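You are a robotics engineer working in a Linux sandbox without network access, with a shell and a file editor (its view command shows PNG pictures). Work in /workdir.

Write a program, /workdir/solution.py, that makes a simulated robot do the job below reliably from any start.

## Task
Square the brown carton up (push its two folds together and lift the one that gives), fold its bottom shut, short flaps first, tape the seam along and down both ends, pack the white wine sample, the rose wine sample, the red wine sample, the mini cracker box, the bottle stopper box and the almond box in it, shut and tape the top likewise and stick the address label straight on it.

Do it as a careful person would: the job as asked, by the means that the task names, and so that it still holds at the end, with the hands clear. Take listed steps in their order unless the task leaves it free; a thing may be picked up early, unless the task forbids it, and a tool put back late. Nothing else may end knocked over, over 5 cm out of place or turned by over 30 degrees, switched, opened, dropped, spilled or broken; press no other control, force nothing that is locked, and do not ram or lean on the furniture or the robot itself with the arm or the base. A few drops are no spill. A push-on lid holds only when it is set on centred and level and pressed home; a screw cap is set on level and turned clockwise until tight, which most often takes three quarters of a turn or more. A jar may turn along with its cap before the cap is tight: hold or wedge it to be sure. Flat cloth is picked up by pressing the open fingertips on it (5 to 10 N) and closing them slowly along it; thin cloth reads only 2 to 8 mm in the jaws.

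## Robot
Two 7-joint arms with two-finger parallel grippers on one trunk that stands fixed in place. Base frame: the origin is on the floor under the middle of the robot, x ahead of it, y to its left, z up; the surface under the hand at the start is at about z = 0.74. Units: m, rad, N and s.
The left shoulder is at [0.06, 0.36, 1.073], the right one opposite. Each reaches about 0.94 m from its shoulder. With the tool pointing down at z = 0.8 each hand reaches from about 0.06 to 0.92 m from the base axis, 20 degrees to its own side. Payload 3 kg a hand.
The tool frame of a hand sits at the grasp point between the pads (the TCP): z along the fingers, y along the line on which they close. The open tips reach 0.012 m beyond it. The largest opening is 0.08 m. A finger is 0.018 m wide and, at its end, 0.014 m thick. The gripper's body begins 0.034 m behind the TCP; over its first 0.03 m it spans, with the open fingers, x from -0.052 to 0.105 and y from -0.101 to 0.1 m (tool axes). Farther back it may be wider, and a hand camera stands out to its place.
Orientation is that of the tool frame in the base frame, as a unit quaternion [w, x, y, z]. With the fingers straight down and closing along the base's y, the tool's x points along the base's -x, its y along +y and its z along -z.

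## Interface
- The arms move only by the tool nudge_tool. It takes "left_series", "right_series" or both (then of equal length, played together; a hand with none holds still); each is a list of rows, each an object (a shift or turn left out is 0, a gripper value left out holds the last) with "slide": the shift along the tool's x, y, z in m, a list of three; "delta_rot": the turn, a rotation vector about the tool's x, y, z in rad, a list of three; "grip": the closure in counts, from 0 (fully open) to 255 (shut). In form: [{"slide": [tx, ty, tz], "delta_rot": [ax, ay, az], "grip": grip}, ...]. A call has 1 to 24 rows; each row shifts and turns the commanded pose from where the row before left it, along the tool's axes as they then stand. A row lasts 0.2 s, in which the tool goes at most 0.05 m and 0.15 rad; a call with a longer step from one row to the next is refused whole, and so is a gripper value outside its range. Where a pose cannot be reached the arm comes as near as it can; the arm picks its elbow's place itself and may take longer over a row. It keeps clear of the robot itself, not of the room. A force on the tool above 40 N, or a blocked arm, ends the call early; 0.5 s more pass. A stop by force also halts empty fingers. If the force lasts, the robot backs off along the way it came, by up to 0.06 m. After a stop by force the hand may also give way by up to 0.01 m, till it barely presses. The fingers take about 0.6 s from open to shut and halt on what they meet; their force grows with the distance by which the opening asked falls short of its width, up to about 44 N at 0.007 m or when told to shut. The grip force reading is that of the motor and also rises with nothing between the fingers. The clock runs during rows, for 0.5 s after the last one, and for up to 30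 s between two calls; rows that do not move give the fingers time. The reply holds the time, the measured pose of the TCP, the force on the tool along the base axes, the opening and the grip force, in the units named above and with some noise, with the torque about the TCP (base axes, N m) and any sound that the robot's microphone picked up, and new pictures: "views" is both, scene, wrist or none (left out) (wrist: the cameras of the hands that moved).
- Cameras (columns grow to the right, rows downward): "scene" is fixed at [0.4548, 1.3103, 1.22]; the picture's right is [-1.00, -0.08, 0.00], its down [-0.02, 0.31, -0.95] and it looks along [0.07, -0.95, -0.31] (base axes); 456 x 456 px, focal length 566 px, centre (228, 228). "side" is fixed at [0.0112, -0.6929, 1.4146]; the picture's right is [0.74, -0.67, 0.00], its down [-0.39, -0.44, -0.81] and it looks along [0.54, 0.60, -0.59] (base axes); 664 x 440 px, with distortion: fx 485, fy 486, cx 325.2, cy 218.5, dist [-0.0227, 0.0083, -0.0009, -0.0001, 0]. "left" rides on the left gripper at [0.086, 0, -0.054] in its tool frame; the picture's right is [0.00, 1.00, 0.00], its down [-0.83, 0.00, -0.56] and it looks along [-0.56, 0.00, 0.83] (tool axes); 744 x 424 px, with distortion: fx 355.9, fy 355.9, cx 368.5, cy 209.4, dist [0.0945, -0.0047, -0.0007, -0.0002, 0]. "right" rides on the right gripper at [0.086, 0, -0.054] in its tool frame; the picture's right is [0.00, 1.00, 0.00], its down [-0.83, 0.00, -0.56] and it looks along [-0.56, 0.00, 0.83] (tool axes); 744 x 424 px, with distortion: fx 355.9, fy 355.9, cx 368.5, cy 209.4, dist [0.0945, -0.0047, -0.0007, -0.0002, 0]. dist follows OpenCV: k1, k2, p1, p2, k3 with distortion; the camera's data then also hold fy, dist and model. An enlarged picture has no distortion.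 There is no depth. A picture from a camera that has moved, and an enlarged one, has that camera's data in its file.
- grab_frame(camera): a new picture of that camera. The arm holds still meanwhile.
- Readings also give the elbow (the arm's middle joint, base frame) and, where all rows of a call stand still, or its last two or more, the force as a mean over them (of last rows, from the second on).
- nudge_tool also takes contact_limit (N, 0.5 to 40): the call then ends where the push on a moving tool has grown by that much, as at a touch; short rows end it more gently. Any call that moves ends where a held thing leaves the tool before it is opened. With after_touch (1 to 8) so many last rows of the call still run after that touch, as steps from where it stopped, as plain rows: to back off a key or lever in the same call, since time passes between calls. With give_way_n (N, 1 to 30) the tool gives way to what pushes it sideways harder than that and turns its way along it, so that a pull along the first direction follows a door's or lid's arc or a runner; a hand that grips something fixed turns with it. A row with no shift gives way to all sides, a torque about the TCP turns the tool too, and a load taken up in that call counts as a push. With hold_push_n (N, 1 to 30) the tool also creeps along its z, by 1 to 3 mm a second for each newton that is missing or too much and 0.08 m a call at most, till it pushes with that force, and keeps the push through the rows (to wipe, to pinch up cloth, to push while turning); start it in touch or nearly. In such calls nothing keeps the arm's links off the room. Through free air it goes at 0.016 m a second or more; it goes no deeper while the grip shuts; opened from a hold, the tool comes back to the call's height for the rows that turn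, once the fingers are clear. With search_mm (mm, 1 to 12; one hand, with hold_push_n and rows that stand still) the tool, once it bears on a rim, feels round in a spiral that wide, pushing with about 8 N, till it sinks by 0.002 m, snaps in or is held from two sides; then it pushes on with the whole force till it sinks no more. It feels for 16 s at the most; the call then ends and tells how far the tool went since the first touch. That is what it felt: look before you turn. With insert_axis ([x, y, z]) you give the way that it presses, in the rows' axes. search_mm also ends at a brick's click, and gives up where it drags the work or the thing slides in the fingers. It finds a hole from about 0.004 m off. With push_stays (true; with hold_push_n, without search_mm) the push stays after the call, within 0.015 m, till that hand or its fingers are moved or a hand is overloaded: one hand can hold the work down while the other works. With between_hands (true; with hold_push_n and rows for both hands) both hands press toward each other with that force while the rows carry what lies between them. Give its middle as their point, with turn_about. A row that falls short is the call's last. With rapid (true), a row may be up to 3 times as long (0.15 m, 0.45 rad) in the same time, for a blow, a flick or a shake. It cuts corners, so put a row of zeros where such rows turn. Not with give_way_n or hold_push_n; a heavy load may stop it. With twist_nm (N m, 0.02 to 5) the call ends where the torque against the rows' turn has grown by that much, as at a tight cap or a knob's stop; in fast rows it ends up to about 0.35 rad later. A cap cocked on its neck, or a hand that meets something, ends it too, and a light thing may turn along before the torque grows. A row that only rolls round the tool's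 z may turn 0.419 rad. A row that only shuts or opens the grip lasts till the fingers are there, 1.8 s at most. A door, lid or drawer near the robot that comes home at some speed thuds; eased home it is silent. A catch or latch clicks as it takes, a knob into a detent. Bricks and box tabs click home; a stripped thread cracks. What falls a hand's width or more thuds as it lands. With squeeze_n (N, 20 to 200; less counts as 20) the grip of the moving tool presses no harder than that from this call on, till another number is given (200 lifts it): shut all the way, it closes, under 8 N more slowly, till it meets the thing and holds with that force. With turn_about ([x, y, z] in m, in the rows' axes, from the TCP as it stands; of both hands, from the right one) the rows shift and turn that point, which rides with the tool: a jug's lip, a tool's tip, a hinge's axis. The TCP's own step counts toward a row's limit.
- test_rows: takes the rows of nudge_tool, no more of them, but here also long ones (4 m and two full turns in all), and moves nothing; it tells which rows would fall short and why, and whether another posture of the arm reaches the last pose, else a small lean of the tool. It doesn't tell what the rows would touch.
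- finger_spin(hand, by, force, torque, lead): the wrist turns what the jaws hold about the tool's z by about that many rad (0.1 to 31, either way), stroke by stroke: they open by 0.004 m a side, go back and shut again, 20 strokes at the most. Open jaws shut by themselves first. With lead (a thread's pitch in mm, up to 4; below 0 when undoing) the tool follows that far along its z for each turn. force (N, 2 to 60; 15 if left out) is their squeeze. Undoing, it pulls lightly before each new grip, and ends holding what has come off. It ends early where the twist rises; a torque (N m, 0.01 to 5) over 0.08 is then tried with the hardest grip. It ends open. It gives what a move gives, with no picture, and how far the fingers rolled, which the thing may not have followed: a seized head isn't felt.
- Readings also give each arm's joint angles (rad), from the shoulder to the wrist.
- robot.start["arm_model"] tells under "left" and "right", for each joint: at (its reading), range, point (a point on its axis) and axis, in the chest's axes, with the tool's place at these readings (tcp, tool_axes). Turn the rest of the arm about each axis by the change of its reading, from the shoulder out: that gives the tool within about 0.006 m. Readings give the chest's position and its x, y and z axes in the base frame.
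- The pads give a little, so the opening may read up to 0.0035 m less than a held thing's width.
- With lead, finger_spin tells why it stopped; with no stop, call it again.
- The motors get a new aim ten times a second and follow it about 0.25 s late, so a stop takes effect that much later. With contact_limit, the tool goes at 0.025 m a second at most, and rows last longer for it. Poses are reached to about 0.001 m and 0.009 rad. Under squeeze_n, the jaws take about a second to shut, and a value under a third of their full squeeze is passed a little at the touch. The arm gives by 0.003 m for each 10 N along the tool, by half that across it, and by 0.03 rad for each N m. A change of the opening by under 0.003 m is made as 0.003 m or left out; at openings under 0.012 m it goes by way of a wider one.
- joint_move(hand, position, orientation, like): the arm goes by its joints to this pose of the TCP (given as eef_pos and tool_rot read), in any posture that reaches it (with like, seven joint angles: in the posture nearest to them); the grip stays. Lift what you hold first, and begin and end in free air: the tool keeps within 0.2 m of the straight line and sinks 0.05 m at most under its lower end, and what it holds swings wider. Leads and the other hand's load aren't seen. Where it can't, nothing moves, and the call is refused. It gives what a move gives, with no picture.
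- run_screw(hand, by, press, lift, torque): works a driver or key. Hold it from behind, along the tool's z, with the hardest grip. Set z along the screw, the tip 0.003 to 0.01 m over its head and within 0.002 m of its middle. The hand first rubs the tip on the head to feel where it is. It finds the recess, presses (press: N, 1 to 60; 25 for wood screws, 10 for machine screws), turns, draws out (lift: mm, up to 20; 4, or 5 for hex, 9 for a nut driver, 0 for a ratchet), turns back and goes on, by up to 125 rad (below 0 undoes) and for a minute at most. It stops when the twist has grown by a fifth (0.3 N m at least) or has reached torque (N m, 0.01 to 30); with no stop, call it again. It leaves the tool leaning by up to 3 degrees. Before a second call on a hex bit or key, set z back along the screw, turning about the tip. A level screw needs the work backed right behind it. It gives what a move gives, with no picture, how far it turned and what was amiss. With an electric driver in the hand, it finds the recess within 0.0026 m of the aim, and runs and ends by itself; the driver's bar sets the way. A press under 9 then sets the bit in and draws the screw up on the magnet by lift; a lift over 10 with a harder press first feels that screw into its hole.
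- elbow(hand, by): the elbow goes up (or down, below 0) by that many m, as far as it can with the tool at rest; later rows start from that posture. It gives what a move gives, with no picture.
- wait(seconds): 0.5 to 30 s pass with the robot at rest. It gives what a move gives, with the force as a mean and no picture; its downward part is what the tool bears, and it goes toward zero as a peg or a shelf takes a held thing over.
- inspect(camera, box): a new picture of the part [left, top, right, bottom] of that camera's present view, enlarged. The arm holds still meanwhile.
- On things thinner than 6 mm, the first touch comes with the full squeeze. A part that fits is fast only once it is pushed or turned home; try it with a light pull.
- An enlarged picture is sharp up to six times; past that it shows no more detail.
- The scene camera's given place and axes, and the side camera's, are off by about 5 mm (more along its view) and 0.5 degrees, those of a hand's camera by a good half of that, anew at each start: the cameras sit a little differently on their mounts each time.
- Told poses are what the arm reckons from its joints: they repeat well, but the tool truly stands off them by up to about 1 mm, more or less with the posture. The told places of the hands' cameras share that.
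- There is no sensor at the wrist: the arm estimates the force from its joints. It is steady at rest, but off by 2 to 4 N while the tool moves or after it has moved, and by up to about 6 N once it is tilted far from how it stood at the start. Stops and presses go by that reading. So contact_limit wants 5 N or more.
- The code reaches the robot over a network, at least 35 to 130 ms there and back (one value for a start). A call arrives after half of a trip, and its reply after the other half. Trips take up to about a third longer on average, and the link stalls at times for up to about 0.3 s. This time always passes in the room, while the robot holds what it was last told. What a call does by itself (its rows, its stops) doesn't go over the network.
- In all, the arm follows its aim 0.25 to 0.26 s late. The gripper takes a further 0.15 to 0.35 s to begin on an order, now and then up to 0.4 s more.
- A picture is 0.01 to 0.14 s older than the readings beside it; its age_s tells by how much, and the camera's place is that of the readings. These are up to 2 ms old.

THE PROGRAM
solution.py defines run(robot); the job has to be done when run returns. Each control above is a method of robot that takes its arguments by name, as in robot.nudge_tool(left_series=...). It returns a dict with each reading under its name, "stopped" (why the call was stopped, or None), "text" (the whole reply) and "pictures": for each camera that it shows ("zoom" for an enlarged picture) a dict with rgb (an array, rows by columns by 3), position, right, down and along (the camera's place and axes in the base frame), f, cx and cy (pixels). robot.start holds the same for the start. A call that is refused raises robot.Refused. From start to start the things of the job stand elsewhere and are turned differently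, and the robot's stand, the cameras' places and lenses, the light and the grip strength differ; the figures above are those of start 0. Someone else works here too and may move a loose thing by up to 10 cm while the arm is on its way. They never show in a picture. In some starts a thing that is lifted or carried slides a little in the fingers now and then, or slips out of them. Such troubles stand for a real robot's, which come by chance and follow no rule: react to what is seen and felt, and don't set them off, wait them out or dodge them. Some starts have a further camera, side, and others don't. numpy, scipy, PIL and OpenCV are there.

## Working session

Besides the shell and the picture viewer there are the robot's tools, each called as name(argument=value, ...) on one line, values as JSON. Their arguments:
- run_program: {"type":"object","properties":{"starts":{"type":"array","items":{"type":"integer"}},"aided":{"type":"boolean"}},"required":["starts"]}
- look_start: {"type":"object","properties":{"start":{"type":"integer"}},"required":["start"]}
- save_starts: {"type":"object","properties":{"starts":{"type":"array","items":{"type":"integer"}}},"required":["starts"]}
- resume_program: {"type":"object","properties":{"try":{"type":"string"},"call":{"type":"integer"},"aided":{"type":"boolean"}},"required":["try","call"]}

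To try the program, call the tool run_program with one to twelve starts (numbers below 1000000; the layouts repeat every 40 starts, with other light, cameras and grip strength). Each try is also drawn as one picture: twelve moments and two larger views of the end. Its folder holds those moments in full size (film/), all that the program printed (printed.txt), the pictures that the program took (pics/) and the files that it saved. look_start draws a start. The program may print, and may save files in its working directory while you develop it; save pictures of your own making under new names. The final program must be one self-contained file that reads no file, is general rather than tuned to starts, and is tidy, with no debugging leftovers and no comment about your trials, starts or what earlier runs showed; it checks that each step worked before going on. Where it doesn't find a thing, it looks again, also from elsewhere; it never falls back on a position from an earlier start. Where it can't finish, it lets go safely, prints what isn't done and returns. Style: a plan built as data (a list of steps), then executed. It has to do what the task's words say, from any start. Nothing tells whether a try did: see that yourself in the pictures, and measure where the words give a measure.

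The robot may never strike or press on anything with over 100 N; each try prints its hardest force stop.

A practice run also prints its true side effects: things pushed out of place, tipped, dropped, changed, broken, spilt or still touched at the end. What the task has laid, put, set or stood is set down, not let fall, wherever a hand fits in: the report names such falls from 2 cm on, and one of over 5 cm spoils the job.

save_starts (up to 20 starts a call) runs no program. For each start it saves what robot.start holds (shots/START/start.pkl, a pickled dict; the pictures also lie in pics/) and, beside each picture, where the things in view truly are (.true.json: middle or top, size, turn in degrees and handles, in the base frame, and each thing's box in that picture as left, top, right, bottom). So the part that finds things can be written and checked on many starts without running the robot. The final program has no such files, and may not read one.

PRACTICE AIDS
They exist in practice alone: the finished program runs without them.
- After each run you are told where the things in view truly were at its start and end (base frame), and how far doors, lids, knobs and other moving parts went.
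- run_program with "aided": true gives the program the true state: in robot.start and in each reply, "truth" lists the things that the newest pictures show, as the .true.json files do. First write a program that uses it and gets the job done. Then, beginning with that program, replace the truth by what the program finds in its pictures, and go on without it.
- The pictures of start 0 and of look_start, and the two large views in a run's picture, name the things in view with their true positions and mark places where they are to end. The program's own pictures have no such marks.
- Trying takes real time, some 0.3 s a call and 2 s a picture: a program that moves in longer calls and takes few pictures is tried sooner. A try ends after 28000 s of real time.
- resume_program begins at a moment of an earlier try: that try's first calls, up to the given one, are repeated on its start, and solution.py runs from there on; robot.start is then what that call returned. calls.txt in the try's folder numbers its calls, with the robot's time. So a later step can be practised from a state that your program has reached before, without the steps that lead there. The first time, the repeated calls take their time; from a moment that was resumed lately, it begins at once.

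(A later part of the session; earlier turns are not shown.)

```bash
cd /workdir && cat src/d_things.py src/e_views.py
```

```text
# ---------------------------------------------------------------- the things of the job

@dataclass(frozen=True, eq=False)
class Shape:
    """A thing as it lies: its paint, the faces that bear it, and blocks (least and most corner) that it fills."""
    paint: tuple
    faces: np.ndarray
    blocks: tuple
    yaws: range = range(0, 180, 10)

    @property
    def size(self):
        return np.ptp(np.reshape(self.blocks, (-1, 3)), axis=0)


@dataclass
class Place:
    """Where a thing is: its middle and the bearing of its length."""
    middle: np.ndarray
    yaw: float
    shape: Shape = None

    @property
    def along(self):
        return heading(self.yaw)

    @property
    def across(self):
        return heading(self.yaw + 90)

    @property
    def axes(self):
        return np.column_stack([self.along, self.across, UP])

    def at(self, along=0.0, across=0.0, up=0.0):
        return self.middle + self.axes @ (along, across, up)

    def outer(self, points):
        """Points given in the thing's own axes, in the base frame."""
        return points @ self.axes.T + self.middle

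    def inner(self, points):
        return (points - self.middle) @ self.axes


def block_faces(least, most):
    """The top and the sides of a block."""
    (x0, y0, z0), (x1, y1, z1) = least, most
    foot, top = (np.array([(x0, y0, z), (x1, y0, z), (x1, y1, z), (x0, y1, z)]) for z in (z0, z1))
    sides = np.stack([foot, np.roll(foot, 1, 0), np.roll(top, 1, 0), top], 1)
    return np.concatenate([[top], sides]) if z1 > z0 else top[None]


def disc_faces(middle, radius):
    return np.array([[middle + radius * heading(a + b) for b in (0, 20, 180, 200)] for a in range(0, 180, 20)])


def lying(paint, *size):
    """The shapes of a small box: on its broad side, on its narrow side and on its end."""
    corners = [((-a / 2, -b / 2, 0.001), (a / 2, b / 2, c)) for a, b, c in np.take(size, [(0, 1, 2), (0, 2, 1), (1, 2, 0)])]
    return [Shape(paint, block_faces(*block), (block,)) for block in corners]


def gun_shape(side):
    """The tape gun with the roll's red core up (side 1) or down (side -1)."""
    handle = (-0.152, -0.018 * side - 0.0105, 0.015), (-0.023, -0.018 * side + 0.0105, 0.042)
    roll = (-0.018, 0.009 * side - 0.054, 0), (0.09, 0.009 * side + 0.054, 0.058)
    nose = (0.09, -0.035 * side - 0.028, 0), (0.154, -0.035 * side + 0.028, 0.056)
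    faces = np.concatenate([block_faces(*handle), disc_faces(vec(0.036, 0.009 * side, 0.054), 0.036)])
    return Shape((ANY, (0.5, 9), (-0.05, 0.35)), faces, (handle, roll, nose), range(0, 360, 5))


LENGTH, WIDTH, DEPTH, FLAP = 0.241, 0.172, 0.101, 0.086
BOTTOM_UP, UPRIGHT = TABLE + DEPTH + FLAP, TABLE + DEPTH + 0.002
ROLLER = vec(0.141, -0.0505, 0.029)
ROLLER_RADIUS = 0.012

# A colour is the range of each tone, measured from the table's own. A paint is one colour or several.
ANY = (-9, 9)
CARD = (-1.2, 0.7), (0.11, 0.36), (0.19, 0.52)
PAPER = (0.22, 9), (-0.08, 0.15), (-0.05, 0.25)
CREAM = (0.05, 9), (-0.04, 0.2), (0.03, 0.3)
BLACK = (-9, -0.4), (-0.12, 0.17), (-0.07, 0.5)
GOLD = ANY, (-0.05, 0.16), (0.15, 0.7)
GLARE = (0.42, 9), (-0.08, 0.15), (-0.07, 0.25)

TABLE_TOP = (-0.4, -0.68, 0), (0.4, 0.68, 0)
BLANK = (-0.2035, -0.1368, 0.009), (0.2035, 0.1368, 0.009)
SHAPES = {
    "table": [Shape(((-0.55, 0.5), (-0.05, 0.05), (-0.06, 0.06)), block_faces(*TABLE_TOP), (TABLE_TOP,), range(-30, 31, 3))],
    "carton": [Shape(CARD, block_faces(*BLANK), (((-0.205, -0.137, 0), (0.205, 0.137, 0.013)),), range(0, 180, 4))],
    "tape gun": [gun_shape(1), gun_shape(-1)],
    "leaflet": [Shape((CREAM, CARD),
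                      np.array([[(x, -0.21, 0), (x, 0.21, 0), (0.092, 0.21, 0.195), (0.092, -0.21, 0.195)] for x in (0, 0.185)]),
                      tuple(((0.47 * z, -0.212, 0), (0.195, 0.212, z + 0.025)) for z in np.arange(0, 0.25, 0.04)),
                      range(-40, 41, 4))],
    "label": [Shape(PAPER, block_faces((-0.0575, -0.0385, 0.075), (0.0575, 0.0385, 0.075)),
                    (((-0.034, -0.06, 0), (0.086, 0.06, 0.075)), ((-0.057, -0.038, 0.07), (0, 0.038, 0.075))),
                    range(-80, 81, 10))],
    "mini cracker box": lying((ANY, (0, 0.33), (0.55, 9)), 0.085, 0.042, 0.034),
    "white wine sample": lying((ANY, (-9, -0.13), (0.05, 9)), 0.1, 0.036, 0.036),
    "red wine sample": lying(((-9, 0), (0.4, 9), (-0.25, 0.1)), 0.1, 0.036, 0.036),
    "rose wine sample": lying(((-0.35, 9), (0.2, 0.55), (-0.17, 0.08)), 0.1, 0.036, 0.036),
    "almond box": lying((ANY, (-9, -0.04), (-9, -0.1)), 0.068, 0.042, 0.03),
    "bottle stopper box": lying((BLACK, GOLD, GLARE), 0.072, 0.032, 0.032),
}


def box_at(middle, yaw, hinges):
    """The standing box. Its middle is at the height of the upper flaps' hinges; its block leaves it a little play."""
    return Place(at_height(middle, hinges), yaw, Shape(CARD, None, (((-0.133, -0.098, -0.19), (0.133, 0.098, 0.095)),)))


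@dataclass(frozen=True)
class Item:
    """A thing to pack: where along the box the hand lets go of it, and how far from the middle it is then shoved."""
    name: str
    along: float
    shove: float


ITEMS = [
    Item("white wine sample", 0.0245, 0.062),
    Item("rose wine sample", -0.0255, 0.062),
    Item("red wine sample", 0.0245, 0.043),
    Item("mini cracker box", -0.0255, 0.038),
    Item("bottle stopper box", 0.002, 0),
    Item("almond box", 0.0, 0),
]


# ---------------------------------------------------------------- room
# What moves is filled with balls, each a row of x, y, z and radius.

HAND_BALLS = np.array(
    [(0, y, z, 0.023) for y in np.linspace(-0.082, 0.082, 9) for z in (-0.057, -0.09)]
    + [(0.0845, 0, -0.054, 0.02), (0.05, 0, -0.085, 0.015), (-0.036, 0, -0.052, 0.018), (0, -0.065, -0.118, 0.025)]
    + [(0, 0, z, 0.046) for z in (-0.13, -0.17, -0.21, -0.25)])


def finger_balls(opening):
    return np.array([(0, side * (opening / 2 + out), z, 0.009) for side in (1, -1)
                     for out, z in ((0.007, 0.003), (0.009, -0.01), (0.013, -0.022), (0.017, -0.034))])


def carried(balls, *poses):
    """Balls given in the tool's axes, at each of the tool's poses."""
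    return np.vstack([np.column_stack([balls[:, :3] @ rotation.T + p, balls[:, 3]]) for p, rotation in poses])


def hand_balls(opening, *poses):
    return carried(np.vstack([HAND_BALLS, finger_balls(opening)]), *poses)


@cache
def block_balls(least, most, step=0.025):
    """Points that fill a block."""
    return grid(*(np.append(first, span(first, last, step)) for first, last in zip(least, most)), 0)


def place_balls(place):
    return carried(np.vstack([block_balls(*block) for block in place.shape.blocks]), (place.middle, place.axes))


@dataclass
class Stage:
    """What a part of the job takes: ways of the hands, each as (hand, opening, poses), and balls for what they move."""
    ways: list
    loads: list = ()

    def balls(self):
        return np.vstack([*self.loads, *(hand_balls(opening, *poses) for _, opening, poses in self.ways)])

    def comfort(self, rig, needed=0.0):
        """The least comfort of the arms, or the first that is less than needed."""
        least = np.inf
        for hand, _, poses in self.ways:
            least = min(least, rig.comfort(hand, poses))
            if least < needed:
                break
        return least


def room(balls, places):
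    """The least gap between balls and things, 0.05 at most, and below zero where they cut into each other."""
    gap = 0.05
    for place in places:
        near = balls[np.hypot(balls[:, 0] - place.middle[0], balls[:, 1] - place.middle[1]) < place.shape.size.max() + 0.06]
        points = place.inner(near[:, :3])
        for least, most in place.shape.blocks:
            x, y, z = np.maximum(least - points, points - most).T
            outside = np.sqrt(np.maximum(x, 0) ** 2 + np.maximum(y, 0) ** 2 + np.maximum(z, 0) ** 2)
            gap = (outside + np.minimum(np.maximum(np.maximum(x, y), z), 0) - near[:, 3]).min(initial=gap)
    return gap


def covered(points, place, margin):
    """Which points lie over or under a thing, or within a margin of that."""
    flat = place.inner(points)[..., :2]
    return np.any([np.maximum(least[:2] - flat, flat - most[:2]).max(-1) < margin
                   for least, most in place.shape.blocks], 0)


# ---------------------------------------------------------------- pictures
# A thing is known by its paint and its faces, which are flat and have four corners each.

def tones(rgb):
    """Lightness, red against green and green against blue, all as logarithms."""
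    r, g, b = np.moveaxis(np.log(rgb.astype(np.float32) + 12), -1, 0)
    return np.stack([(r + g + b) / 3, r - g, g - b], -1)


def likeness(colours, paint):
    """From 0 to 1, how well tones lie in the ranges of any of a paint's colours."""
    depths = [(np.minimum(colours - least, most - colours) / np.float32([0.4, 0.06, 0.06])).min(-1)
              for least, most in np.float32(paint).reshape(-1, 3, 2).transpose(0, 2, 1)]
    return np.clip(np.max(depths, 0) + 0.5, 0, 1)


def sampled(image, pixels):
    """An image's values at a table of pixels, zero outside of it."""
    return cv2.remap(image, pixels.astype(np.float32), None, cv2.INTER_LINEAR)


@dataclass
class Camera:
    """What is learnt of a hand's camera: how it is shifted and turned on its mount, and the table's tones in it."""
    error: np.ndarray = field(default_factory=lambda: np.zeros(6))
    table: np.ndarray = field(default_factory=lambda: np.zeros(3, np.float32))


class View:
    """A picture from a hand's camera."""

    def __init__(self, camera, picture):
        self.camera, self.picture = camera, picture
        self.tones = tones(cv2.GaussianBlur(picture["rgb"], (0, 0), 0.7))
        self.clear = np.ones(self.tones.shape[:2], np.float32)
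        self.told = np.column_stack([picture[axis] for axis in ("right", "down", "along")])

    @property
    def position(self):
        return self.picture["position"] + self.told @ self.camera.error[:3]

    @property
    def axes(self):
        return self.told @ cv2.Rodrigues(self.camera.error[3:])[0]

    def pixels(self, points):
        local = (points - self.position) @ self.axes
        x, y = np.moveaxis(np.clip(local[..., :2] / np.maximum(local[..., 2:], 1e-3), -2, 2), -1, 0)
        k1, k2, p1, p2, k3 = self.picture.get("dist", np.zeros(5))
        square = np.minimum(x * x + y * y, 2)
        stretch = 1 + square * (k1 + square * (k2 + square * k3))
        u = x * stretch + 2 * p1 * x * y + p2 * (square + 2 * x * x)
        v = y * stretch + 2 * p2 * x * y + p1 * (square + 2 * y * y)
        f = self.picture["f"]
        return np.stack([self.picture["cx"] + f * u, self.picture["cy"] + self.picture.get("fy", f) * v], -1)

    def colours(self, points):
        """The tones, less the table's, at a table of points, and how clearly each is seen."""
        pixels = self.pixels(points)
        return sampled(self.tones, pixels) - self.camera.table, sampled(self.clear, pixels)

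    def hide(self, balls):
        """Marks what balls cover as not to be looked at."""
        middles, radii = balls[:, :3], balls[:, 3]
        depths = (middles - self.position) @ self.axes[:, 2]
        ranges = np.linalg.norm(middles - self.position, axis=1)
        for pixel, depth, reach, radius in zip(self.pixels(middles), depths, ranges, radii):
            if depth > 0.45 * reach > radius / 2:
                size = self.picture["f"] * (radius + 0.005) * reach / depth ** 2
                cv2.circle(self.clear, np.round(pixel).astype(int).tolist(), round(size), 0, -1)

    def planes(self, faces):
        """For each edge of the faces, the normal of the plane through it and the camera."""
        corners = faces - self.position
        return unit(np.cross(corners, np.roll(corners, -1, 1))).reshape(-1, 3)

    def outline(self, faces):
        """Points on the faces' common outline: their edges, their places from the camera, and the way outward."""
        corners, planes = faces - self.position, self.planes(faces)
        first, second = corners.reshape(-1, 3), np.roll(corners, -1, 1).reshape(-1, 3)
        counts = np.clip(np.linalg.norm(unit(second) - unit(first), axis=1) / 0.012, 1, 20).astype(int)
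        edges = np.repeat(np.arange(len(counts)), counts)
        shares = np.concatenate([(np.arange(count) + 0.5) / count for count in counts])
        points = first[edges] + (second - first)[edges] * shares[:, None]
        outward = planes * -np.sign((planes * np.repeat(corners.mean(1), 4, 0)).sum(1, keepdims=True))
        beside = (unit(points) + 0.001 * outward[edges]) @ outward.T
        free = ~(beside.reshape(len(points), -1, 4) < 0).all(2).any(1)
        return edges[free], points[free], outward[edges[free]]

    def borders(self, faces, paint, reach):
        """Where paint ends near the faces' outline: edges, rays in the camera's axes, and how sharply (0 to 1)."""
        edges, points, outward = self.outline(faces)
        ranges = np.linalg.norm(points, axis=1, keepdims=True)
        offsets = ranges * 0.002 * np.arange(-1, 1.001, 1 / min(45, 7 + round(2500 * reach)))
        offsets *= offsets.shape[1] // 2
        colours, clear = self.colours(self.position + points[:, None] + offsets[..., None] * outward[:, None])
        drop = correlate1d(likeness(colours, paint), vec(1, 1, 1, 1, 0, -1, -1, -1, -1) / 4)
        contrast = np.linalg.norm(correlate1d(colours, vec(1, 0, -1), 1), axis=2)
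        score = np.maximum(drop, 0) * contrast * np.exp(-0.5 * (offsets / reach) ** 2) * (minimum_filter1d(clear, 9) == 1)
        rows, best = np.arange(len(score)), score[:, 1:-1].argmax(1) + 1
        before, peak, after = (score[rows, best + i] for i in (-1, 0, 1))
        nudge = np.clip((after - before) / (4 * peak - 2 * before - 2 * after + 1e-9), -0.5, 0.5)
        found = points + outward * (offsets[rows, best] + 0.002 * ranges[:, 0] * nudge)[:, None]
        sharpness = np.clip(drop[rows, best] * 2, 0, 1) * np.clip(peak / 0.03, 0, 1)
        seen = minimum_filter1d(clear, 13)[:, offsets.shape[1] // 2] == 1
        return edges[seen], found[seen] @ self.axes, sharpness[seen]


@dataclass
class Guess:
    """A thing's faces as they depend on some values, and how far off the values may be.

    After a fit, "seen" counts the points of its outline in the pictures, and "match" is the share that lie on borders.
    """
    paint: tuple
    faces: object
    values: np.ndarray
    spread: np.ndarray
    seen: int = 0
    match: float = 0.0


def fit(views, guesses, reaches=(0.012, 0.006, 0.003), cameras=()):
    """Moves the guesses, and any cameras on their mounts, till the outlines lie on the borders in the views."""
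    slots = [(guess, "values") for guess in guesses] + [(camera, "error") for camera in cameras]
    first = [getattr(*slot) for slot in slots]
    spread = np.concatenate([guess.spread for guess in guesses] + [np.repeat([0.003, 0.005], 3)] * len(cameras))
    cuts = np.cumsum([len(values) for values in first])[:-1]

    def gaps(guess, borders):
        faces = guess.faces(guess.values)
        return np.concatenate([(view.planes(faces)[edges] @ view.axes * rays).sum(1)
                               for view, (edges, rays, _) in zip(views, borders)])

    def misfit(steps, reach):
        for slot, values, change in zip(slots, first, np.split(steps * spread, cuts)):
            setattr(*slot, values + change)
        off = np.concatenate(list(map(gaps, guesses, found))) / (reach / 3)
        return np.append(np.sign(off) * np.sqrt(np.concatenate(weights) * np.log1p(off ** 2)), steps)

    steps = np.zeros(len(spread))
    for reach in reaches:
        found = [[view.borders(guess.faces(guess.values), guess.paint, reach) for view in views] for guess in guesses]
        weights = [np.concatenate([sharpness for _, _, sharpness in borders]) for borders in found]
        steps = least_squares(misfit, steps, args=(reach,), ftol=1e-3, max_nfev=8).x
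        misfit(steps, reach)
    for guess, borders, weight in zip(guesses, found, weights):
        guess.seen = len(weight)
        guess.match = weight @ (np.abs(gaps(guess, borders)) < reaches[-1]) / max(guess.seen, 1)


class Chart:
    """A level grid over the table, with how much the views show a paint, or something else, at each point."""

    def __init__(self, views, paint, level, cell):
        x, y = np.meshgrid(np.arange(0.1, 1.4, cell), np.arange(-0.95, 0.95, cell))
        self.cell, self.points = cell, np.stack([x, y, np.full_like(x, level)], -1)
        seen = [view.colours(self.points) for view in views]
        count = sum(clear for _, clear in seen)
        self.painted = sum(likeness(colours, paint) * clear for colours, clear in seen) / (count + 0.1)
        self.bare = (count + 0.05) / (count + 0.1) - self.painted

    def search(self, faces, yaws):
        """Score, middle and yaw at which the faces, seen from above, best cover the paint and leave none around."""
        half = math.ceil(np.linalg.norm(faces[..., :2], axis=2).max() / self.cell) + 6
        best = -np.inf, None, None
        for yaw in yaws:
            inside = np.zeros((2 * half + 1, 2 * half + 1), np.float32)
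            for face in (faces @ turn(UP, yaw).T)[..., :2] / self.cell + half:
                cv2.fillConvexPoly(inside, np.round(face).astype(np.int32), 1)
            around = cv2.dilate(inside, cv2.getStructuringElement(cv2.MORPH_ELLIPSE, (11, 11))) - inside
            score = sum(cv2.filter2D(layer, -1, part / part.sum(), borderType=cv2.BORDER_CONSTANT)
                        for layer, part in ((self.painted, inside), (self.bare, around))) - 1
            if score.max() > best[0]:
                best = score.max(), at_height(self.points.reshape(-1, 3)[score.argmax()], TABLE), yaw
        return best
```

```bash
cd /workdir && cat src/f_eyes.py src/g_square.py src/h_flaps.py
```

```text
# ---------------------------------------------------------------- finding things

SURVEY = [(0.5, 0.25, 1.22, 0, 15), (0.62, 0.5, 1.1, -60, 5), (0.52, 0.52, 1.2, 20, 20), (0.58, 0.25, 1.12, 60, 20)]


def guess_at(place):
    def faces(values):
        return Place(vec(*values[:2], TABLE), values[2]).outer(place.shape.faces)

    return Guess(place.shape.paint, faces, vec(*place.middle[:2], place.yaw), vec(0.03, 0.03, 10))


def tube_faces(values):
    """The lying carton, from the middle and bearing of its upper wall and the angle at which its short walls stand."""
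    x, y, yaw, angle = values
    back, top = -0.17 * cos(angle), 0.17 * sin(angle) + 0.004
    ring = np.array([(-0.122, 0, top), (0.122, 0, top), (back + 0.122, 0, 0), (back - 0.122, 0, 0)])
    rims = [corners + 0.136 * side * ACROSS for corners, side in ((ring, 1), (ring, -1), (np.roll(ring, 1, 0), -1), (np.roll(ring, 1, 0), 1))]
    return Place(vec(x, y, TABLE), yaw).outer(np.stack(rims, 1))


def box_faces(hinges, values):
    """The standing box, from its middle, bearing and skew and the folds of its far, left, near and right flaps."""
    x, y, yaw, skew, *folds = values
    along, across = heading(yaw) * (LENGTH / 2 + 0.002), heading(yaw + 90 + skew) * (WIDTH / 2 + 0.002)
    foot = vec(x, y, TABLE) + [along - across, along + across, across - along, -along - across]
    faces = [foot]
    for a, b, fold, lower in zip(foot, np.roll(foot, -1, 0), folds, (0.004, 0, 0.004, 0)):
        hinge = (hinges - TABLE - lower) * UP
        tip = hinge + FLAP * (UP * cos(fold) + heading(bearing(b - a) + 90) * sin(fold))
        faces += [[a, b, b + hinge, a + hinge], [a + hinge, b + hinge, b + tip, a + tip]]
    return np.array(faces)


def watch_pose(hand, box):
    """A hand beside and above the box, its camera looking at it."""
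    outward = SIDE[hand] * box.across
    return at_height(box.middle + 0.27 * outward, 1.12), leaning(outward, 15, outward)


def slit_darkness(views, blank):
    """How much darker than the card the two slits are that a flat carton shows beside its middle."""
    lines = blank.outer(np.array([[(x, y, 0.012) for y in (-0.12, -0.1, -0.08, -0.06, 0.06, 0.08, 0.1, 0.12)]
                                  for x in np.arange(-0.045, -0.025, 0.001)]))
    seen = [view.colours(lines) for view in views]
    return sum(np.ptp(colours[..., 0], axis=0) @ (clear.min(0) == 1) for colours, clear in seen)


class Eyes:
    """The hands' cameras, and the places where they last saw each thing."""

    def __init__(self, rig):
        self.rig = rig
        self.cameras = {hand: Camera() for hand in HANDS}
        self.places = {}

    def view(self, hand):
        rig, other = self.rig, OTHER[hand]
        reply = rig.robot.grab_frame(camera=hand)
        view = View(self.cameras[hand], reply["pictures"][hand])
        arm = rig.arms[other].balls(rig.joints(other)[None])[0, :7]
        keep(self, hand, reply)  # dev
        view.hide(np.vstack([carried(finger_balls(rig.width(hand)), rig.pose(hand)),
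                             hand_balls(rig.width(other), rig.pose(other)), np.insert(arm, 3, 0.07, 1)]))
        return view

    def survey(self):
        """Views of the whole table from both hands."""
        rig, views = self.rig, []
        for hand in HANDS:
            rig.rise(hand, 1.12)
        rig.rest(*HANDS)
        rig.grip({LEFT: OPEN, RIGHT: OPEN})
        for x, y, z, yaw, tilt in SURVEY:
            ways = {hand: heading(SIDE[hand] * yaw) for hand in HANDS}
            rig.follow({hand: [(vec(x, SIDE[hand] * y, z), leaning(way, tilt, -way))] for hand, way in ways.items()})
            views += map(self.view, HANDS)
        return views

    def others(self, *names):
        """The places of the things on the table, but for the named ones."""
        return [place for name, place in self.places.items() if name not in ("table", *names)]

    def find(self, views, name, shapes, near=None):
        """The place of a thing that has one of the shapes, or None; near is a point within 0.15 m of it."""
        best = 0.0, None
        for shape in shapes:
            cell = max(0.004, shape.size.max() / 80)
            chart = Chart(views, shape.paint, TABLE + shape.faces[..., 2].mean() * (name != "leaflet"), cell)
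            if "table" in self.places:
                chart.painted *= covered(chart.points, self.places["table"], 0.005)
            if near is not None:
                chart.painted *= np.linalg.norm((chart.points - near)[..., :2], axis=2) < 0.15 + shape.size.max() / 2
            for place in self.others(name):
                chart.painted *= ~covered(chart.points, place, 0.015 if place.shape.size[2] > 0.05 else 0.004)
            score, middle, yaw = chart.search(shape.faces, shape.yaws)
            guess = guess_at(Place(middle, yaw, shape))
            fit(views, [guess], (3 * cell, 1.5 * cell, cell))
            log('.   find', name, '%.2f %.2f' % (score, guess.match), guess.seen, guess.values)  # dev
            if score > 0.15 and guess.match > 0.4 and score + guess.match > best[0]:
                best = score + guess.match + 0.03, Place(vec(*guess.values[:2], TABLE), guess.values[2], shape)
        place = best[1]
        if name == "carton" and place:
            return max(place, Place(place.middle, place.yaw - 180, place.shape), key=lambda p: slit_darkness(views, p))
        return place

    def learn(self, views):
        """Finds all things, and from them the table's tones and the cameras' true places. Tells what is missing."""
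        middle = block_balls((0.45, -0.55, TABLE), (0.9, 0.55, TABLE), 0.015)[None, :, :3]
        for camera in self.cameras.values():
            seen = np.vstack([colours[clear == 1] for colours, clear in
                              (view.colours(middle) for view in views if view.camera is camera)])
            camera.table += np.median(seen[np.abs(seen - np.median(seen, 0))[:, 1:].max(1) < 0.08], 0)
        self.places = {}
        for name, shapes in SHAPES.items():
            if place := self.find(views, name, shapes[:1]):
                self.places[name] = place
        guesses = list(map(guess_at, self.places.values()))
        fit(views, guesses, (0.008, 0.004, 0.003), self.cameras.values())
        for place, guess in zip(self.places.values(), guesses):
            place.middle, place.yaw = vec(*guess.values[:2], TABLE), wrap(guess.values[2])
        return [name for name in SHAPES if name not in self.places]

    def locate(self, name, *hands):
        """Finds a thing anew: from where some hands are and near its last place, or else anywhere on the table."""
        place = hands and self.find(list(map(self.view, hands)), name, SHAPES[name], self.places[name].middle)
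        place = place or self.find(self.survey(), name, SHAPES[name])
        if not place:
            raise Trouble(f"the {name} is not to be seen")
        self.places[name] = place
        compare(name, place)  # dev
        return place

    def watch(self, box, *hands):
        for hand in hands:
            if sum(apart(self.rig.aim[hand], watch_pose(hand, box))) > 0.15:
                self.rig.swing(hand, watch_pose(hand, box))
        return list(map(self.view, hands))

    def carton(self, views, faces, starts, spread):
        """The best fit of the opened carton from some sets of values, looking farther afield while it is poor."""
        shifts = sorted(grid(*[np.linspace(-0.1, 0.1, 7)] * 2), key=np.linalg.norm)
        best = Guess(CARD, faces, None, None)
        for shift in shifts:
            for values in starts:
                guess = Guess(CARD, faces, np.append(values[:2] + shift, values[2:]), spread)
                fit(views, [guess], (0.02, 0.012, 0.006, 0.004))
                best = max(best, guess, key=lambda one: one.match * (one.seen > 30))
            if best.match > 0.75:
                break
        log('    carton', best.values, best.seen, '%.2f' % best.match, shift)  # dev
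        if best.match < 0.5:
            raise Trouble("the carton is not as it should be")
        return best.values

    def tube(self, blank):
        """The lying carton's upper wall, and the angle of its short walls."""
        starts = [vec(*blank.at(0.005 + 0.17 * cos(angle))[:2], blank.yaw, angle) for angle in (80, 55)]
        x, y, yaw, angle = self.carton(self.watch(Place(blank.middle, 0), *HANDS), tube_faces, starts, vec(0.05, 0.05, 15, 20))
        compare('tube', Place(vec(x, y, angle), yaw))  # dev
        return Place(vec(x, y, TABLE + 0.002 + 0.17 * sin(angle)), yaw), angle

    def box(self, hands, *folds):
        """Finds the standing box anew, from guesses at its flaps' folds (far, left, near, right). Tells the folds."""
        box = self.places["carton"]
        hinges = box.middle[2]
        values = self.carton(self.watch(box, *hands), lambda values: box_faces(hinges, values),
                             [vec(*box.middle[:2], box.yaw, 0, *fold) for fold in folds],
                             vec(0.05, 0.05, 15, 0.2 if hinges == UPRIGHT else 3, 5, 5, 5, 5))
        self.places["carton"] = box_at(values, values[2], hinges)
        compare('box', self.places["carton"])  # dev
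        return values[4:]


# ---------------------------------------------------------------- squaring the carton up
# The flat carton's length points at the fold that gives; its bottom flaps are then on the right.

def drag_way(blank, goal, cost):
    """Places through which the flat carton goes to a goal, turning where the cost of the room it takes is least."""
    yaws = np.append(blank.yaw, span(blank.yaw, blank.yaw + wrap(goal.yaw - blank.yaw), 8))

    def way(via):
        first, last = ([a + (b - a) * share for share in span(0, 1, 0.03 / (0.001 + np.linalg.norm(b - a)))]
                       for a, b in ((blank.middle, via), (via, goal.middle)))
        stops = [(p, yaws[0]) for p in first] + [(via, yaw) for yaw in yaws[1:]] + [(p, yaws[-1]) for p in last]
        return [Place(*stop, blank.shape) for stop in stops]

    def trouble(via):
        detour = np.linalg.norm(via - blank.middle) + np.linalg.norm(via - goal.middle)
        return cost(np.vstack(list(map(place_balls, way(via))))) + 0.1 * detour

    vias = (blank.middle + goal.middle) / 2 + grid(np.linspace(-0.09, 0.09, 7), np.linspace(-0.06, 0.06, 5), 0)
    return way(min(vias, key=trouble))


def drag_carton(job):
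    """Slides and turns the flat carton, under a fingertip of each hand, to where the hands have room at its folds."""
    rig = job.rig
    for _ in range(5):
        blank = job.look_at_blank()
        if np.linalg.norm(blank.middle - job.flat.middle) < 0.008 and abs(wrap(blank.yaw - job.flat.yaw)) < 3:
            return
        way = [blank] + [place for place in drag_way(blank, job.flat, job.crowding) if abs(place.yaw - blank.yaw) < 57]
        first = 90 - (way[-1].yaw - blank.yaw) / 2

        def poses(places, height):
            return {hand: [(place.at(up=height) + 0.115 * SIDE[hand] * heading(first + place.yaw - blank.yaw),
                            leaning(SIDE[hand] * ACROSS, 5, SIDE[hand] * ACROSS)) for place in places] for hand in HANDS}

        rig.grip({LEFT: 0, RIGHT: 0})
        rig.follow(poses(way[:1], 0.2))
        rig.follow(poses(way[:1], 0.036))
        rig.follow(poses(way[:1], 0.018), pace=0.002, pressing=True)
        rig.follow(poses(way[1:], 0.018), pace=0.008, pressing=True)
        rig.follow(poses(way[-1:], 0.3))
    raise Trouble("the carton does not slide")


def squeeze_poses(blank):
    """The poses of the left hand that stops one fold and of the right hand that lifts the other."""
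    x = blank.along
    return (blank.at(-0.22, 0, 0.013), leaning(-x, 8, -x)), (blank.at(0.223, 0, 0.014), leaning(-x, 5, x))


def corner_pose(hinge, x, angle, press):
    """The lifting hand on the rising corner, when the wall under it stands at an angle on its hinge."""
    rotation = leaning(-x, np.interp(angle, [32, 70, 95], [5, 40, 45]), x)
    corner = hinge + (0.17 - press) * (x * cos(angle) + UP * sin(angle)) + 0.002 * UP
    return corner + rotation @ vec(0.0095, 0, np.interp(angle, [32, 60], [-0.004, 0.002])), rotation


def raising_pose(hinge, x, angle):
    """The same on the way up, on which the carton's foot slides away from the stop."""
    slid = np.interp(angle, [55, 70, 90, 104, 134], [0, 0.017, 0.032, 0.045, 0.091])
    return corner_pose(hinge + slid * x, x, angle, np.interp(angle, [105, 125], [0.004, 0.002]))


def tipping_way(tube):
    """The right hand's way to the upper bottom flap of the lying carton (three poses), and on till it hangs."""
    x, y = tube.along, tube.across
    p, rotation = tube.at(0, -0.115), aimed(y, x)
    tipped = [(p + UP * np.interp(a, [0, 20, 50, 90], [0.06, 0.14, 0.2, 0.16]) + y * 0.1 * a / 90, turn(-x, a) @ rotation)
              for a in (0, 10, 20, 35, 50, 70, 90)]
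    return [(p - 0.06 * y + 0.12 * UP, turn(-x, 40) @ rotation), (p - 0.05 * y, rotation), (p, rotation)] + tipped


def squaring_stage(blank):
    stop, lift = squeeze_poses(blank)
    raising = [raising_pose(blank.at(0.035), blank.along, angle) for angle in (32, 70, 104, 134)]
    return Stage([(RIGHT, 0.048, [moved(lift, 0.1 * UP), lift, *raising]),
                  (RIGHT, 0.048, tipping_way(Place(blank.at(0.03, 0, 0.17), blank.yaw))), (LEFT, 0.048, [stop])],
                 [place_balls(blank)])


def square_up(job):
    rig = job.rig
    drag_carton(job)
    blank = job.eyes.places["carton"]
    x = blank.along
    stop, lift = squeeze_poses(blank)
    rig.grip({LEFT: 0.048, RIGHT: 0.048})
    rig.swing(RIGHT, moved(lift, 0.28 * UP), *squaring_stage(blank).ways[0][2])
    rig.swing(LEFT, moved(stop, 0.28 * UP), stop)
    rig.follow({LEFT: [moved(stop, 0.03 * UP)], RIGHT: [moved(lift, 0.03 * UP)]})
    rig.follow({LEFT: [stop], RIGHT: [lift]}, pace=0.004)
    if not rig.shift(RIGHT, -0.045 * x, pace=0.002, touch=8):
        raise Trouble("the folds were not met")
    rig.shift(RIGHT, -0.008 * x + 0.006 * UP, pace=0.002, pressing=True)
    for _ in range(3):
        rig.shift(RIGHT, -0.003 * x, pace=0.002, pressing=True)
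    fold = rig.pose(RIGHT)[0]
    rig.move(RIGHT, *((fold + 0.17 * (x * (cos(a) - cos(5)) + UP * (sin(a) - sin(5))) - x * 0.008 * (1 - a / 34), lift[1])
                      for a in span(5, 32, 3.3)), pressing=True)
    hinge = at_height(rig.pose(LEFT)[0], TABLE + 0.003) + 0.25 * x

    def yielding(angle):
        share = np.interp(angle, [60, 104], [0, 1])
        return stop[0] + 0.025 * share * UP, leaning(-x, 8 + 12 * share, -x)

    angles = span(32, 104, 3)
    rig.follow({RIGHT: [raising_pose(hinge, x, a) for a in angles], LEFT: list(map(yielding, angles))}, pressing=True)
    rig.shift(LEFT, -0.01 * x + 0.02 * UP, -0.1 * x + 0.15 * UP, 0.1 * UP)
    rig.move(RIGHT, *(raising_pose(hinge, x, a) for a in span(104, 134, 3)), pressing=True)
    rig.wait(3)
    rig.move(RIGHT, *(corner_pose(hinge + 0.089 * x, x, a, np.interp(a, [100, 130], [-0.003, 0])) for a in span(134, 78, 3)),
             pressing=True)
    rig.shift(RIGHT, 0.05 * x + 0.05 * UP, 0.08 * UP)
    job.tube, angle = job.eyes.tube(blank)
    if angle < 65:
        raise Trouble("the carton fell flat again")


def stand_up(job):
    rig, spot = job.rig, job.spot
    over, before, grasp, *tipping = tipping_way(job.tube)
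    down = spot.at(-0.01, -WIDTH / 2, 0.065), aimed(-UP, -spot.along)
    rig.rest(LEFT)
    rig.swing(RIGHT, over, before, grasp, *tipping, down)
    rig.move(RIGHT, before)
    rig.move(RIGHT, grasp, pace=0.02)
    rig.grip({RIGHT: 0}, squeeze=200)
    rig.move(RIGHT, *tipping, moved(down, 0.075 * UP), moved(down, 0.015 * UP), gently=True, pace=0.03, swing=0.1)
    rig.move(RIGHT, moved(down, -0.008 * UP), pace=0.002, touch=6)
    rig.grip({RIGHT: 0.03})
    rig.shift(RIGHT, 0.1 * UP)
    job.eyes.places["carton"] = spot


# ---------------------------------------------------------------- folding the flaps
# The box's length points away from the robot, its "across" to the robot's left.

STANDING, CREASED, SHUT = (0, 0, 0, 0), (75, 50, 75, 50), (90, 90, 90, 90)


def far_hand(box):
    """The hand that has the shorter way to the box's far end."""
    return LEFT if box.at(0.2)[1] > -0.01 else RIGHT


def short_flap_pose(box, hand, angle):
    """An open hand whose inner finger has folded the short flap at its end to an angle."""
    end, camera = (1 if hand == far_hand(box) else -1), SIDE[far_hand(box)]
    lever = np.interp(angle, [0, 40], [0.06, 0.05])
    inward = lever * sin(angle) - 0.002 * cos(angle) - np.interp(angle, [80, 110], [0.054, 0.042])
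    height = lever * cos(angle) + 0.002 * sin(angle) - 0.004 + TIP
    return box.at(end * (LENGTH / 2 - inward), -0.0265 * camera, height), aimed(-UP, camera * box.across)


def edge_pose(box, hand, angle, press, lean=15):
    """An open hand with both fingertips on the edge of the long flap at its side, folded to an angle."""
    outward = SIDE[hand] * box.across
    rotation = leaning(outward, lean, outward)
    edge = box.at(0, SIDE[hand] * (WIDTH / 2 - FLAP * sin(angle)), FLAP * cos(angle) + 0.00175 * sin(angle) - press)
    return edge - TIP * rotation[:, 2], rotation


def folding_stage(box):
    return Stage([(hand, OPEN, [short_flap_pose(box, hand, angle) for angle in (-15, 40, 122)]) for hand in HANDS],
                 [place_balls(box)])


def fold_short_flaps(rig, box):
    """Folds both short flaps well past level and holds them there, so that they stay nearly shut."""
    far = far_hand(box)

    def sweep(first, last):
        rig.follow({hand: [short_flap_pose(box, hand, a) for a in span(first, last, 8)] for hand in HANDS},
                   pressing=True)

    for hand in (far, OTHER[far]):
        ready = short_flap_pose(box, hand, -15)
        above = moved(ready, 0.05 * UP)
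        aside = moved(above, 0.08 * UP + 0.15 * SIDE[hand] * box.across - 0.05 * box.along * (hand == far))
        rig.swing(hand, aside, above, ready, short_flap_pose(box, hand, 122))
        rig.move(hand, above, ready)
    sweep(-15, 122)
    rig.wait(5)
    sweep(122, 50)
    rig.follow({hand: [(at_height(rig.aim[hand][0], box.middle[2] + 0.115), rig.aim[hand][1])] for hand in HANDS})


def crease_long_flap(rig, box, hand, midway=None):
    def pressed(angle):
        return edge_pose(box, hand, angle, 0.0045, np.interp(angle, [0, 35, 60], [15, 30, 15]) if midway else 15)

    rig.move(hand, edge_pose(box, hand, 0, -0.05), edge_pose(box, hand, 0, -0.012))
    rig.move(hand, pressed(0), pace=0.002, pressing=True)
    rig.move(hand, *map(pressed, span(0, 35, 4)), pressing=True)
    if midway:
        midway()
    rig.move(hand, *map(pressed, span(35, 88, 5)), pressing=True)
    rig.wait(4)
    rig.move(hand, *(edge_pose(box, hand, a, np.interp(a, [30, 88], [-0.005, 0.002])) for a in span(88, 30, 7)))
    rig.move(hand, moved(rig.aim[hand], 0.06 * UP + 0.1 * SIDE[hand] * box.across), watch_pose(hand, box))


def fold_flaps(job):
    """Short flaps first; one hand holds them down till the first long flap is over them."""
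    rig, eyes = job.rig, job.eyes
    rig.grip({LEFT: OPEN, RIGHT: OPEN})
    eyes.box(HANDS, STANDING)
    holder = far_hand(job.box)
    folder = OTHER[holder]
    fold_short_flaps(rig, job.box)
    rig.shift(folder, 0.3 * SIDE[folder] * job.box.across + 0.08 * UP)
    rig.swing(folder, watch_pose(folder, job.box), *(edge_pose(job.box, folder, angle, 0) for angle in (0, 88)))
    eyes.box([folder], (72, 0, 72, 0))
    box = job.box
    hold = box.at(0, 0.05 * SIDE[holder], TIP - 0.004), aimed(-UP, SIDE[holder] * box.across)

    def let_go():
        rig.shift(holder, 0.03 * UP, pace=0.01)
        rig.shift(holder, 0.085 * UP)
        rig.move(holder, watch_pose(holder, box))

    rig.move(holder, moved(hold, 0.11 * UP), moved(hold, 0.04 * UP))
    rig.move(holder, hold, pace=0.005, pressing=True)
    crease_long_flap(rig, box, folder, let_go)
    eyes.box(HANDS, (75, 50 * (folder == LEFT), 75, 50 * (folder == RIGHT)))
    crease_long_flap(rig, job.box, holder)
    if min(eyes.box(HANDS, CREASED)[1::2]) < 30:
        raise Trouble("a long flap stands up again")
```

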